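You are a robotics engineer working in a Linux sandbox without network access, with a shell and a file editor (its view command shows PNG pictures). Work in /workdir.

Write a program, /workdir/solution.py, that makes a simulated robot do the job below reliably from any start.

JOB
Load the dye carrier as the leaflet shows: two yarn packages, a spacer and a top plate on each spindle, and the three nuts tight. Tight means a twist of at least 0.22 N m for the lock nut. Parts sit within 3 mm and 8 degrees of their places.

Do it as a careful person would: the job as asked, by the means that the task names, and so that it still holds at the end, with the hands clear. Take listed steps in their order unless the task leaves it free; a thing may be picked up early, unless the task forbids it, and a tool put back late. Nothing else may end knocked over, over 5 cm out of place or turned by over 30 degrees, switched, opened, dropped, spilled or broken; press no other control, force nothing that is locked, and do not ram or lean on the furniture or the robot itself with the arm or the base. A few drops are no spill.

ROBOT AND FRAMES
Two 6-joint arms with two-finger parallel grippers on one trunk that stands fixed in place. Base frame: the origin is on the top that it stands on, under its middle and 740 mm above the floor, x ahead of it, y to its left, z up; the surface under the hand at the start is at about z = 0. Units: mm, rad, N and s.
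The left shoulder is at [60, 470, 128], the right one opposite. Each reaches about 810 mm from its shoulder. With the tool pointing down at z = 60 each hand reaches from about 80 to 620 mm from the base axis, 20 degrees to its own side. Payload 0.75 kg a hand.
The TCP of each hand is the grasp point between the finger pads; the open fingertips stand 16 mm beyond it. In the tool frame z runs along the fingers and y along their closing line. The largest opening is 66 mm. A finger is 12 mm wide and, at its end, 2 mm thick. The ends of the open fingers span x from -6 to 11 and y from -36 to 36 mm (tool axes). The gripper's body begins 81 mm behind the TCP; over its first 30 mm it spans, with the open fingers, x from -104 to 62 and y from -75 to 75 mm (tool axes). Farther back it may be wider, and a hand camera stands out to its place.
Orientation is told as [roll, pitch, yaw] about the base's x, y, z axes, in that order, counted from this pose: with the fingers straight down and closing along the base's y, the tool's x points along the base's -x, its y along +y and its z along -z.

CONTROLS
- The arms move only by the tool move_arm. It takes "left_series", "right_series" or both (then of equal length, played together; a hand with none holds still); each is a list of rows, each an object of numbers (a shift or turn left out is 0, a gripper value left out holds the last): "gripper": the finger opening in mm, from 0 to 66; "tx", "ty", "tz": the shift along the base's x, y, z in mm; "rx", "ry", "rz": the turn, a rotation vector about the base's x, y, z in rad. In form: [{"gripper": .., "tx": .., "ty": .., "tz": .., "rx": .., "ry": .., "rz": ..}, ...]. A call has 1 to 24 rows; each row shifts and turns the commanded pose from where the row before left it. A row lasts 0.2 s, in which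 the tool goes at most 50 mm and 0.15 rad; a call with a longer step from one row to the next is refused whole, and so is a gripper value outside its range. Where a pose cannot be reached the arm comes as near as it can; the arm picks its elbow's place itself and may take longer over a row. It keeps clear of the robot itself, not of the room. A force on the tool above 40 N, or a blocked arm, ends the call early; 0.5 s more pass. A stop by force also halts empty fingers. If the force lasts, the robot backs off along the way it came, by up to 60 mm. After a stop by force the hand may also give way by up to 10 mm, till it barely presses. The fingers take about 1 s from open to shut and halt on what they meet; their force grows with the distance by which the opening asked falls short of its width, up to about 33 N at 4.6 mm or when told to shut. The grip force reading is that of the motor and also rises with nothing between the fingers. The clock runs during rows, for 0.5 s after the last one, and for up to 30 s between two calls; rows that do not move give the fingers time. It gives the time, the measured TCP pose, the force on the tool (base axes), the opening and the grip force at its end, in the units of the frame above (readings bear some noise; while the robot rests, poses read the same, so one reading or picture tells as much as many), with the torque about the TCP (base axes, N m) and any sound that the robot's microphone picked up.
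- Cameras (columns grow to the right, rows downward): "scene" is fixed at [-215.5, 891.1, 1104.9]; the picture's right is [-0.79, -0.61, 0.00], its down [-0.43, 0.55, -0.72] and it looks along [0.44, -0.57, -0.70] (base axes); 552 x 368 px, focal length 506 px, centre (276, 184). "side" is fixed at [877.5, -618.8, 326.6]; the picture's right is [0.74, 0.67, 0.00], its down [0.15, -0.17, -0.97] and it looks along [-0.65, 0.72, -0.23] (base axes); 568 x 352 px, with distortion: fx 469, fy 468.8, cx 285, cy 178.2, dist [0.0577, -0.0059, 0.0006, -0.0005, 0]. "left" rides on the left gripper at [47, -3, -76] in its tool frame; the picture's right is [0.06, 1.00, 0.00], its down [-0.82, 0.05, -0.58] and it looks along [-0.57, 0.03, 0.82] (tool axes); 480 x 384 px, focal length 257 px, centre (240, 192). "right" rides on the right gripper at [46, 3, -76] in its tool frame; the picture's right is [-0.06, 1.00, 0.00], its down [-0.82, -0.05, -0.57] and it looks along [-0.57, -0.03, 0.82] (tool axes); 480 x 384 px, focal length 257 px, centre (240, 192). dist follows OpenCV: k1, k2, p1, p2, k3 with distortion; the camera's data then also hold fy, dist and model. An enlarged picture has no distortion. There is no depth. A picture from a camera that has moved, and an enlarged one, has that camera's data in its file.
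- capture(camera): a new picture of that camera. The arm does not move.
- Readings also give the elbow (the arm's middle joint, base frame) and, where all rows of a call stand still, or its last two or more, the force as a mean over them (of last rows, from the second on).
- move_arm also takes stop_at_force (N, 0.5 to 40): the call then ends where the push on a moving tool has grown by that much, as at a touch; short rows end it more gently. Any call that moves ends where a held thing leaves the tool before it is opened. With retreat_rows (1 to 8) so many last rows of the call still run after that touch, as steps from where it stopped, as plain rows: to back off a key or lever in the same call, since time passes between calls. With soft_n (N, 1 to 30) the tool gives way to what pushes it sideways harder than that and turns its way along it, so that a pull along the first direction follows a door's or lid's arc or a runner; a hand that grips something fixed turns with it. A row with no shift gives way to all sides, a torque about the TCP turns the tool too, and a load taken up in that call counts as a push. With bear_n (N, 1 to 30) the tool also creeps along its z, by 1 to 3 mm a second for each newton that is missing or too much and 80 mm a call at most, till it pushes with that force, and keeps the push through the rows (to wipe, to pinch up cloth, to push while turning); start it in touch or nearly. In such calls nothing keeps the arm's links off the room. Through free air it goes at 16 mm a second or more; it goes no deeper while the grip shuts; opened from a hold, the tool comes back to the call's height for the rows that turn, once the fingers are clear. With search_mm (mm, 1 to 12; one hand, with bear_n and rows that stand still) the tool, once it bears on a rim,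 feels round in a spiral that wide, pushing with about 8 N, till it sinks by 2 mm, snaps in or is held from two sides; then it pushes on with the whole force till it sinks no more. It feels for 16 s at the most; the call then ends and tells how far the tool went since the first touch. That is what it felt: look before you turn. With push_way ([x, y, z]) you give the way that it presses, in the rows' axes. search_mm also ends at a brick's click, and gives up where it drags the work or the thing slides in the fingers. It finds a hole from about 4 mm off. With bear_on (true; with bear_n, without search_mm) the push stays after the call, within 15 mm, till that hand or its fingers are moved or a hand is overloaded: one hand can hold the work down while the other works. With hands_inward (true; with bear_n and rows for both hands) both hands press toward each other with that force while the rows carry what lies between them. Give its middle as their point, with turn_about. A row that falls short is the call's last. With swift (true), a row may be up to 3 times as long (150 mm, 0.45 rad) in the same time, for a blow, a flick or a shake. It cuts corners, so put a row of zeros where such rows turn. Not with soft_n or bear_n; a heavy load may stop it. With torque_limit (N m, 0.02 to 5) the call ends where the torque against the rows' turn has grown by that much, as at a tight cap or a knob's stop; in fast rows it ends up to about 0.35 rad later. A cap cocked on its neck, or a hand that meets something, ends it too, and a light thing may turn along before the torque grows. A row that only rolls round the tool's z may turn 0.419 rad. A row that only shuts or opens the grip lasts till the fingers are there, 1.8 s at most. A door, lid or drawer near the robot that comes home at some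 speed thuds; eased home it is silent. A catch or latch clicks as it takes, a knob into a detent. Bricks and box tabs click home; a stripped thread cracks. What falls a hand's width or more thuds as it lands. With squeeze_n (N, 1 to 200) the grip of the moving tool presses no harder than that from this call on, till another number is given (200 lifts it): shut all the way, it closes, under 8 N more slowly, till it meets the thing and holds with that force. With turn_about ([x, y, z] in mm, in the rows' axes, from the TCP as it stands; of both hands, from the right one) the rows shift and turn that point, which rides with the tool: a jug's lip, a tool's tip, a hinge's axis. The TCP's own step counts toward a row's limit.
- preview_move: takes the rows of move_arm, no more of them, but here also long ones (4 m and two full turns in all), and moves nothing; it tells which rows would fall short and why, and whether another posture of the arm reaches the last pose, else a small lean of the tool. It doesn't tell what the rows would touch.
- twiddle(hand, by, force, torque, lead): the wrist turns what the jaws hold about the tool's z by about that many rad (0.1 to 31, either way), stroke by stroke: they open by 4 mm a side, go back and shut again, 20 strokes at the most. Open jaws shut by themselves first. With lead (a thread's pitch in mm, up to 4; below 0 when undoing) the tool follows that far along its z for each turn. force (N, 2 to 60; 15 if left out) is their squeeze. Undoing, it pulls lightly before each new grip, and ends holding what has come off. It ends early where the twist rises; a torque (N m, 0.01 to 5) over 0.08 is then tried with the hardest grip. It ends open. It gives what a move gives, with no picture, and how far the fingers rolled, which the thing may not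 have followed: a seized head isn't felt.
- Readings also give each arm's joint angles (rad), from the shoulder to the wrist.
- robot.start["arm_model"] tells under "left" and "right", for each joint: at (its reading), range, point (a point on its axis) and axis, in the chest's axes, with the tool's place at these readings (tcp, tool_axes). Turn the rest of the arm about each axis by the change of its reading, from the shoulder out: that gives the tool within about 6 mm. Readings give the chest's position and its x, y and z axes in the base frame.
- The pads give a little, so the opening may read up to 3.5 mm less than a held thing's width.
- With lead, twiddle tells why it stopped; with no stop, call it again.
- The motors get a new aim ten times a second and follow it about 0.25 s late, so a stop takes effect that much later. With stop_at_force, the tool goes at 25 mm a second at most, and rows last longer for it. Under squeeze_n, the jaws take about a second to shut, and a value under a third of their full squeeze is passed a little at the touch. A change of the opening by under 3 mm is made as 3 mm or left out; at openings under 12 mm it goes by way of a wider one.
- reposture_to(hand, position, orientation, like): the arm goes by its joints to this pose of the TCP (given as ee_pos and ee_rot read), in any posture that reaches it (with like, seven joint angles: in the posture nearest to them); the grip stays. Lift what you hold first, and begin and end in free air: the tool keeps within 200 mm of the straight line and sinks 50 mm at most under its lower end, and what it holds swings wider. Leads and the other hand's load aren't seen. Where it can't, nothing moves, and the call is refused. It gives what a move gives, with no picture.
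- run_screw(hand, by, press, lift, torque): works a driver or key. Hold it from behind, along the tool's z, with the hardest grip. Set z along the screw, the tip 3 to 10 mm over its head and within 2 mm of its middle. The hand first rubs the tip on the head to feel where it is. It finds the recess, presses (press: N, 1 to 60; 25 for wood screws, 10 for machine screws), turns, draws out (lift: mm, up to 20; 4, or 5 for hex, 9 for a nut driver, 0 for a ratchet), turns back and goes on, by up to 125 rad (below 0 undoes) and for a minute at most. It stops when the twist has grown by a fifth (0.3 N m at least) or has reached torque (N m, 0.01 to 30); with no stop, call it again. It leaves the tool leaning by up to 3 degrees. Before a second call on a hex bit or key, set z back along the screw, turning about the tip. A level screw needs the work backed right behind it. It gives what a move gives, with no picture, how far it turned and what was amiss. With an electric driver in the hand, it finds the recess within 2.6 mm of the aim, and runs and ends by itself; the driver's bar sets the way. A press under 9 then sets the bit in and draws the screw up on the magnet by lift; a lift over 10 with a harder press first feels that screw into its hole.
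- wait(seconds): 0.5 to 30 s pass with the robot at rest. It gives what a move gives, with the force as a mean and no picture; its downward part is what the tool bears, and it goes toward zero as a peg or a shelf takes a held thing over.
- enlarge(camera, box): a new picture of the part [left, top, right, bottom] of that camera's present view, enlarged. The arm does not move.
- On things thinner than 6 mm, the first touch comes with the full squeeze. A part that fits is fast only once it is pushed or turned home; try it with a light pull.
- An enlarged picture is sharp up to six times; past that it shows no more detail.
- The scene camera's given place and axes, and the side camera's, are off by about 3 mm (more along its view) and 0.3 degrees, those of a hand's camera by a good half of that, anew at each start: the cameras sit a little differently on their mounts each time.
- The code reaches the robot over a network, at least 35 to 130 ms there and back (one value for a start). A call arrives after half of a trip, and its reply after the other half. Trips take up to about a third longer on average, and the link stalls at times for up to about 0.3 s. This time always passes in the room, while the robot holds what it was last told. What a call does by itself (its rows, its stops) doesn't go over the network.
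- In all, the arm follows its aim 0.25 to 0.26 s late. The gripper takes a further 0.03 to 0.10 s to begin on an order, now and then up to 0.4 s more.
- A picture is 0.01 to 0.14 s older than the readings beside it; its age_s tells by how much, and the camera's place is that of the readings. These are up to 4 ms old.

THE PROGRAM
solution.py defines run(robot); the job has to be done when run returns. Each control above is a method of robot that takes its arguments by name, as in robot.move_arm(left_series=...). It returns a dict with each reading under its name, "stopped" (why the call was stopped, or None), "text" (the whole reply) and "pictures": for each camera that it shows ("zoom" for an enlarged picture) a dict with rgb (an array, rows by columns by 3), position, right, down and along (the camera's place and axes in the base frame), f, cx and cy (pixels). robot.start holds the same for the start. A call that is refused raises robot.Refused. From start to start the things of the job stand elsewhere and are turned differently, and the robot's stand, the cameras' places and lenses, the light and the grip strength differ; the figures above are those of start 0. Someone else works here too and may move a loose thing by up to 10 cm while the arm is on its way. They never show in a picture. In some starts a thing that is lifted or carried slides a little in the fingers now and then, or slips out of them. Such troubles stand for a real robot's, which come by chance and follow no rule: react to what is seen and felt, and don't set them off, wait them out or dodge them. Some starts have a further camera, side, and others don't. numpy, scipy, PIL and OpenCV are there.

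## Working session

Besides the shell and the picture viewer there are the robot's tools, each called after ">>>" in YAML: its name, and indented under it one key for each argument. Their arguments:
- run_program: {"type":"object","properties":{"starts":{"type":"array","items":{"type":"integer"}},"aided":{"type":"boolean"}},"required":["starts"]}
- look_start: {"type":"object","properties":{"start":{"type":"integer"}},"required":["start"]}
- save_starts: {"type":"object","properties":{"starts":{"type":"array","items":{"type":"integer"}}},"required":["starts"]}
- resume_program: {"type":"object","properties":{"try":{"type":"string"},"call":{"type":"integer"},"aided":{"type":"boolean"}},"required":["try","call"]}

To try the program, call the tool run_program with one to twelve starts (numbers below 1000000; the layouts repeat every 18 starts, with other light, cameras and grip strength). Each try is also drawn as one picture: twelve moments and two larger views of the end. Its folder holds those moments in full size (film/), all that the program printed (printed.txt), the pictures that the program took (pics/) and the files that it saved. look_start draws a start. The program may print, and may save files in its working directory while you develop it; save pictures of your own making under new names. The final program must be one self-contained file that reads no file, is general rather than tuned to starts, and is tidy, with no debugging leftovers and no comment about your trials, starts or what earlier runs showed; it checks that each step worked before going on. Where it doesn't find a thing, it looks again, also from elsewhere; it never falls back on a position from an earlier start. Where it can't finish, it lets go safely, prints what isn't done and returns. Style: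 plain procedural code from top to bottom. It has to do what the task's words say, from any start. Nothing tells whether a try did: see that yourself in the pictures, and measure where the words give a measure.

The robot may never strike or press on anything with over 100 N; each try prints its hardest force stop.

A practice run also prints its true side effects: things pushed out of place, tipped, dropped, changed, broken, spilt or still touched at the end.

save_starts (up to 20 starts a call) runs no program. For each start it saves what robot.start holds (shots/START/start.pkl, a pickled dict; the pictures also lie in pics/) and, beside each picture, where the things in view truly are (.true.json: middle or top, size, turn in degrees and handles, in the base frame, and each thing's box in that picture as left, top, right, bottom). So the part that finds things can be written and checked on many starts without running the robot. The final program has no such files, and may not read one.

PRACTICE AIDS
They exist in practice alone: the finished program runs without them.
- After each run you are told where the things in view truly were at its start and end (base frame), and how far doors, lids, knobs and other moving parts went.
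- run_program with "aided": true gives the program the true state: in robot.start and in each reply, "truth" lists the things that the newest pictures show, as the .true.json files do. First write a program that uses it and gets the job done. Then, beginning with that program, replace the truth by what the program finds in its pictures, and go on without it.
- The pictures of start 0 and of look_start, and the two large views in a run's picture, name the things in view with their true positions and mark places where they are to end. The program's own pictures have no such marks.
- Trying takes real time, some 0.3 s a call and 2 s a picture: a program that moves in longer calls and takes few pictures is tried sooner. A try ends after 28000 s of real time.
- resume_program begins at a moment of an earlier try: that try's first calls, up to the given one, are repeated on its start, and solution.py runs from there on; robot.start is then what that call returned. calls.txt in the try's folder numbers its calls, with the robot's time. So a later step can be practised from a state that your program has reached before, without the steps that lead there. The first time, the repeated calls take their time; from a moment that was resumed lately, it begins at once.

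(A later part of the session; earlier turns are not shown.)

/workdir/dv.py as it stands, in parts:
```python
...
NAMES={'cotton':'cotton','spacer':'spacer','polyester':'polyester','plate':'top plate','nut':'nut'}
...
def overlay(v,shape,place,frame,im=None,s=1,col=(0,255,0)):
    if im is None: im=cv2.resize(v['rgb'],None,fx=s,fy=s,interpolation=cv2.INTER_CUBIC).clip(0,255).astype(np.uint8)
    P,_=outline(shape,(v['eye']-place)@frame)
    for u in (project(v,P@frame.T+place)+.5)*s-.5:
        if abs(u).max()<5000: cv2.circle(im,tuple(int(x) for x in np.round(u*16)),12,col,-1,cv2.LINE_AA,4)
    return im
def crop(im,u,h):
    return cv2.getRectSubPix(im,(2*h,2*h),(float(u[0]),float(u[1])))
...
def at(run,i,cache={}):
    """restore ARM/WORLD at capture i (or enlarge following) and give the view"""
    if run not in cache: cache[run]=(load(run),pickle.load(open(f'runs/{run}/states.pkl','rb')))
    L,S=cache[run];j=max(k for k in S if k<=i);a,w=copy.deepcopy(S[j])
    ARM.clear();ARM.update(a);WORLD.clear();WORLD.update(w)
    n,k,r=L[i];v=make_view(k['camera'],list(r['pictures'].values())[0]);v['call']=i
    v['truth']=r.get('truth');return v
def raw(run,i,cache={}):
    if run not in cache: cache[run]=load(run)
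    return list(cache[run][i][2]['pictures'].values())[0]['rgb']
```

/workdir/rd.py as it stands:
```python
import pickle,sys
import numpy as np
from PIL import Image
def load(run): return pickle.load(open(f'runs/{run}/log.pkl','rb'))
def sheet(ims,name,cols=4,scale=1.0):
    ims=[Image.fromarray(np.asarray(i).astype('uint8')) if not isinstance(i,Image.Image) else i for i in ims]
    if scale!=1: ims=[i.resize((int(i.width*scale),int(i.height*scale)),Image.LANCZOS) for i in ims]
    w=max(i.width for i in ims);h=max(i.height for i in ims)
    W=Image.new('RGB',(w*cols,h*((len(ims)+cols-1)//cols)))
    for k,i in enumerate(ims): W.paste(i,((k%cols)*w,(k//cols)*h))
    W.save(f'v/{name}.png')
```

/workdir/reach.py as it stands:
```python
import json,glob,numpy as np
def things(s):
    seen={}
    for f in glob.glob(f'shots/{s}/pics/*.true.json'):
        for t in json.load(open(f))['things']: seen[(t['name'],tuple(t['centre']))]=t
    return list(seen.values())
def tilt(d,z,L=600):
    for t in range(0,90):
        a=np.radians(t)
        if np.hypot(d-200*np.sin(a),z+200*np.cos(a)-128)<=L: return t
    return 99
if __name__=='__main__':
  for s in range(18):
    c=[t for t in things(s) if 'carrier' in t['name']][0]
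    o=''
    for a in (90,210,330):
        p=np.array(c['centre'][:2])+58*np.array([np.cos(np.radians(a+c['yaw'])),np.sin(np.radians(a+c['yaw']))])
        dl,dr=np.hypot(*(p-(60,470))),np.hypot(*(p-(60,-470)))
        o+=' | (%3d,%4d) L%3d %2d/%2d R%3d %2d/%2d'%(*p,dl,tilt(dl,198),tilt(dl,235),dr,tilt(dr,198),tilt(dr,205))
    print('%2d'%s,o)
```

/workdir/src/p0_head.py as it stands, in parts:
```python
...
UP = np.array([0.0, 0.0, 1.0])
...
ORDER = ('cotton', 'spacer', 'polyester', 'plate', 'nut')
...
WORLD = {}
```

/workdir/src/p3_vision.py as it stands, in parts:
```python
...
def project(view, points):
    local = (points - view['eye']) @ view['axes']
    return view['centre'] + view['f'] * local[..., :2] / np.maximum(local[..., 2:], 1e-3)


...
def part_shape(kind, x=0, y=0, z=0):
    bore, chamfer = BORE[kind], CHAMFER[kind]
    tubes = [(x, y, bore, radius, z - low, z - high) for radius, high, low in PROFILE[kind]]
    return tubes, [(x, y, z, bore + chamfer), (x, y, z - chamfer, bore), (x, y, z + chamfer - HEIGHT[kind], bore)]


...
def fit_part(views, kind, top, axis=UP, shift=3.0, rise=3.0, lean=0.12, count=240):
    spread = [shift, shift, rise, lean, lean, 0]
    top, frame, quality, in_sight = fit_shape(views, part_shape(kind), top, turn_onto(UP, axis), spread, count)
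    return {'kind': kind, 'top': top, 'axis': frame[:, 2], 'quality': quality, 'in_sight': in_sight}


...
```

```bash
cd /workdir; sed -n '/^668/,/^690/p' runs/014_start18/printed.txt | grep -E "^6" | cut -c1-160; python3 - <<'E'
from dv import *
R='014_start18'
L=load(R)
ids=[i for i in range(668,690) if L[i][0]=='capture'];print(ids)
for i in range(670,679):
    n,k,r=L[i];print(i,n,r.get('right_ee_pos'),r.get('right_gripper_width'),r.get('right_ft_force'),[ (t['centre']) for t in r.get('truth',[]) if 'nut' in t['name']])
sheet([raw(R,i) for i in ids+[876]],'s',3,.85)
E
python3 reach.py
```

```text
668 952 STOP right None t: 952.1
668 952  pick again
668 952 LOAD nut 1 4.24 right [ 193.14 -143.98   13.54] 30.00 4.84
668 952 travel right 1 22.66
671 957   refit nut [ 1.17 -0.69 -1.45] [-0.06  0.22  0.97] 0.63 True
673 958   refit nut [ 0.33  0.02 -0.46] [-0.04  0.22  0.97] 0.58 True
674 961   at [-1.03 -0.77  1.96]
675 962   at [-0.94 -0.26  2.12]
676 967   width 31.80
678 970  pick again
678 970 LOAD nut 1 3.08 right [ 194.65 -144.65   11.63] 30.00 0.79
678 970 travel right 1 17.24
678 970 refused right [ 163.73 -164.66   97.71] it found no way there; nothing moved
678 970  pick again
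678 970 LOAD nut 1 4.72 right [ 175.64 -285.33   13.14] 30.00 3.80
678 970 travel right 2 16.40
682 982   refit nut [-0.5  -1.65 -1.57] [0.12 0.29 0.95] 0.59 True
684 984   refit nut [-0.21 -0.48 -1.08] [0.11 0.27 0.96] 0.52 True
685 986   at [0.76 0.68 1.4 ]
686 987   at [0.56 0.54 1.7 ]
687 988   width 29.10
689 990   refit nut [ 0.92 -1.83  1.  ] [0.09 0.28 0.96] 0.47 True
689 990  pick done
689 990  release 0.70 1.36 184
689 990 travel right 2 14.35
693 997   refit nut [ 0.77 -2.02 -0.1 ] [-0.01 -0.12  0.99] 0.50 True
694 997   refit nut [ 0.13 -0.41 -1.12] [-0.02 -0.1   1.  ] 0.45 True
694 997   tip [-0.64  0.91 -2.21] 0.17 0.61
694 997 travel right 2 18.98
696 1006 travel left 1 109.89
699 1008 travel left 1 119.40
[671, 673, 682, 684, 689]
670 move_arm [185.6, -110.1, 95.9] 66.0 [-1.1, -2.8, -0.3] [[380.0, 45.0, 176.0], [192.0, -143.0, 8.0], [172.0, -284.0, 8.0]]
671 capture None None None [[380.0, 45.0, 176.0], [192.0, -143.0, 8.0], [172.0, -284.0, 8.0]]
672 move_arm [187.8, -137.0, 46.0] 66.0 [0.7, 1.1, 1.5] [[380.0, 45.0, 176.0], [192.0, -143.0, 8.0], [172.0, -284.0, 8.0]]
673 capture None None None [[380.0, 45.0, 176.0], [192.0, -143.0, 8.0], [172.0, -284.0, 8.0]]
674 move_arm [189.2, -145.0, 21.2] 39.9 [-0.8, 6.9, 9.5] [[380.0, 45.0, 176.0], [192.0, -143.0, 8.0], [172.0, -284.0, 8.0]]
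675 move_arm [189.4, -144.9, 21.2] 39.6 [-4.3, -7.3, 9.9] [[380.0, 45.0, 176.0], [192.0, -143.0, 8.0], [172.0, -284.0, 8.0]]
676 move_arm [191.5, -144.1, 21.2] 31.8 [-1.3, -3.6, 5.7] [[380.0, 45.0, 176.0], [192.0, -142.0, 8.0], [172.0, -284.0, 8.0]]
677 move_arm [190.5, -143.5, 21.2] 41.4 [-1.9, -3.1, 9.6] [[380.0, 45.0, 176.0], [192.0, -141.0, 8.0], [172.0, -284.0, 8.0]]
678 move_arm [192.2, -143.7, 86.4] 41.7 [-0.3, -0.6, -3.9] [[380.0, 45.0, 176.0], [192.0, -141.0, 8.0], [172.0, -284.0, 8.0]]
 0  | (387,  54) L529  0/ 4 R617 23/23 | (294,  91) L444  0/ 0 R608 20/21 | (308,  -7) L538  1/ 7 R524  0/ 0
 1  | (381,  38) L537  1/ 7 R601 18/19 | (302, 100) L441  0/ 0 R620 23/24 | (288,   1) L521  0/ 2 R523  0/ 0
 2  | (359,  80) L491  0/ 0 R627 25/26 | (273, 132) L399  0/ 0 R639 28/29 | (272,  32) L486  0/ 0 R545  3/ 4
 3  | (385,  52) L530  0/ 5 R615 22/23 | (298, 100) L439  0/ 0 R618 23/24 | (299,   0) L527  0/ 4 R527  0/ 0
 4  | (331,  38) L509  0/ 0 R576 12/13 | (277, -46) L560  7/13 R476  0/ 0 | (378, -49) L609 20/25 R527  0/ 0
 5  | (469, -15) L634 27/32 R611 21/22 | (392,  49) L535  1/ 6 R616 22/23 | (374, -49) L607 20/25 R525  0/ 0
 6  | (322, 140) L420  0/ 0 R664 35/36 | (267,  56) L462  0/ 0 R566  9/10 | (367,  51) L519  0/ 2 R605 19/20
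 7  | (345,-103) L640 29/33 R464  0/ 0 | (406, -23) L602 19/24 R565  9/10 | (306, -11) L540  2/ 7 R521  0/ 0
 8  | (320,  -9) L545  3/ 9 R529  0/ 0 | (233,  41) L462  0/ 0 R539  2/ 3 | (232, -59) L556  6/12 R445  0/ 0
 9  | (466,   9) L614 22/26 R628 25/26 | (372,  45) L527  0/ 4 R602 19/19 | (388, -54) L618 23/27 R529  0/ 0
10  | (383,  45) L533  0/ 6 R607 20/21 | (296,  95) L442  0/ 0 R612 21/22 | (296,  -5) L530  0/ 5 R521  0/ 0
11  | (372,  58) L516  0/ 1 R613 21/22 | (285, 108) L426  0/ 0 R620 23/24 | (285,   7) L514  0/ 0 R528  0/ 0
12  | (192,  43) L446  0/ 0 R530  0/ 0 | (150, -47) L525  0/ 3 R432  0/ 0 | (250, -38) L543  3/ 8 R471  0/ 0
13  | (423,  63) L545  3/ 9 R645 30/31 | (335, 110) L453  0/ 0 R642 29/30 | (338,   9) L538  1/ 7 R554  6/ 7
14  | (292,  55) L475  0/ 0 R574 11/12 | (230, -23) L522  0/ 2 R477  0/ 0 | (329, -37) L574 11/16 R509  0/ 0
15  | (479, -17) L643 29/34 R617 22/23 | (394,  36) L547  4/ 9 R606 20/21 | (391, -64) L628 25/30 R523  0/ 0
16  | (303, -12) L540  2/ 7 R518  0/ 0 | (219,  42) L456  0/ 0 R536  1/ 2 | (214, -57) L549  4/10 R440  0/ 0
17  | (402, -13) L592 16/21 R571 10/11 | (316,  38) L501  0/ 0 R569 10/11 | (315, -61) L589 15/20 R481  0/ 0
```

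View /workdir/v/s.png

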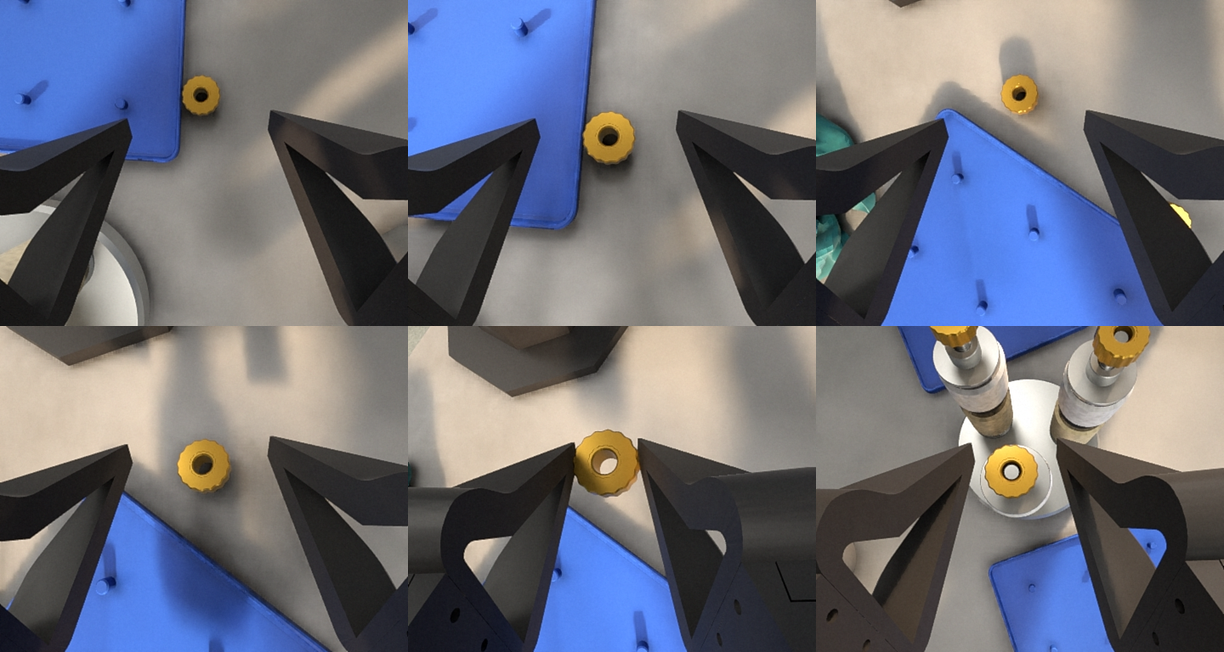

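```bash
cd /workdir; python3 - <<'E'
from dv import *
from reach import things
from collections import Counter
for k in ORDER:
    print(k,sorted(Counter((t['centre'][2],tuple(t['size'])) for s in range(18) for t in things(s) if NAMES[k] in t['name']).items()))
R='014_start18'
ims=[]
for i,top in ((673,[194.6,-144.6,15]),(684,[175.6,-285.3,15]),(876,None),(617,[251.6,-230.9,20])):
    v=at(R,i)
    if top is None: top=np.r_[WORLD['spindles'][2],184]
    f=fit_part([v],'nut',np.array(top,float),UP,2,2,0.001)
    print(f,v['eye']-f['top'])
    u=(project(v,f['top'])+.5)*6
    im=cv2.resize(v['rgb'],None,fx=6,fy=6,interpolation=cv2.INTER_CUBIC).clip(0,255).astype(np.uint8)
    ims.append(crop(im,u,230));ims.append(crop(overlay(v,part_shape('nut'),f['top'],np.eye(3),s=6),u,230))
sheet(ims,'s',4,.7)
E
```

```text
cotton [((30.0, (54.0, 54.0, 60.0)), 2), ((32.0, (54.0, 54.0, 60.0)), 5), ((35.0, (54.0, 54.0, 60.0)), 40), ((36.0, (54.0, 54.0, 60.0)), 7)]
spacer [((10.0, (46.0, 46.0, 10.0)), 54)]
polyester [((22.0, (54.0, 54.0, 44.0)), 4), ((23.0, (54.0, 54.0, 44.0)), 1), ((24.0, (54.0, 54.0, 44.0)), 5), ((25.0, (54.0, 54.0, 44.0)), 1), ((27.0, (54.0, 54.0, 44.0)), 29), ((28.0, (54.0, 54.0, 44.0)), 13), ((29.0, (54.0, 54.0, 44.0)), 1)]
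plate [((12.0, (50.0, 50.0, 14.0)), 54)]
nut [((8.0, (30.0, 30.0, 15.0)), 18), ((10.0, (30.0, 30.0, 15.0)), 5), ((13.0, (30.0, 30.0, 15.0)), 31)]
{'kind': 'nut', 'top': array([ 194.71, -144.42,   13.39]), 'axis': array([ 0., -0.,  1.]), 'quality': np.float64(0.593908174811154), 'in_sight': np.float32(1.0)} [-12.88  30.86 121.31]
{'kind': 'nut', 'top': array([ 174.98, -286.92,   13.47]), 'axis': array([-0., -0.,  1.]), 'quality': np.float64(0.5317187646859151), 'in_sight': np.float32(1.0)} [ 14.89  41.53 114.76]
{'kind': 'nut', 'top': array([294.39,  -5.72, 182.69]), 'axis': array([ 0., -0.,  1.]), 'quality': np.float64(0.6437415331487697), 'in_sight': np.float32(1.0)} [  2.37 -21.33 120.02]
{'kind': 'nut', 'top': array([ 251.  , -228.98,   18.71]), 'axis': array([-0.,  0.,  1.]), 'quality': np.float64(0.5394235571394548), 'in_sight': np.float32(1.0)} [-18.72 -24.44 119.49]
```

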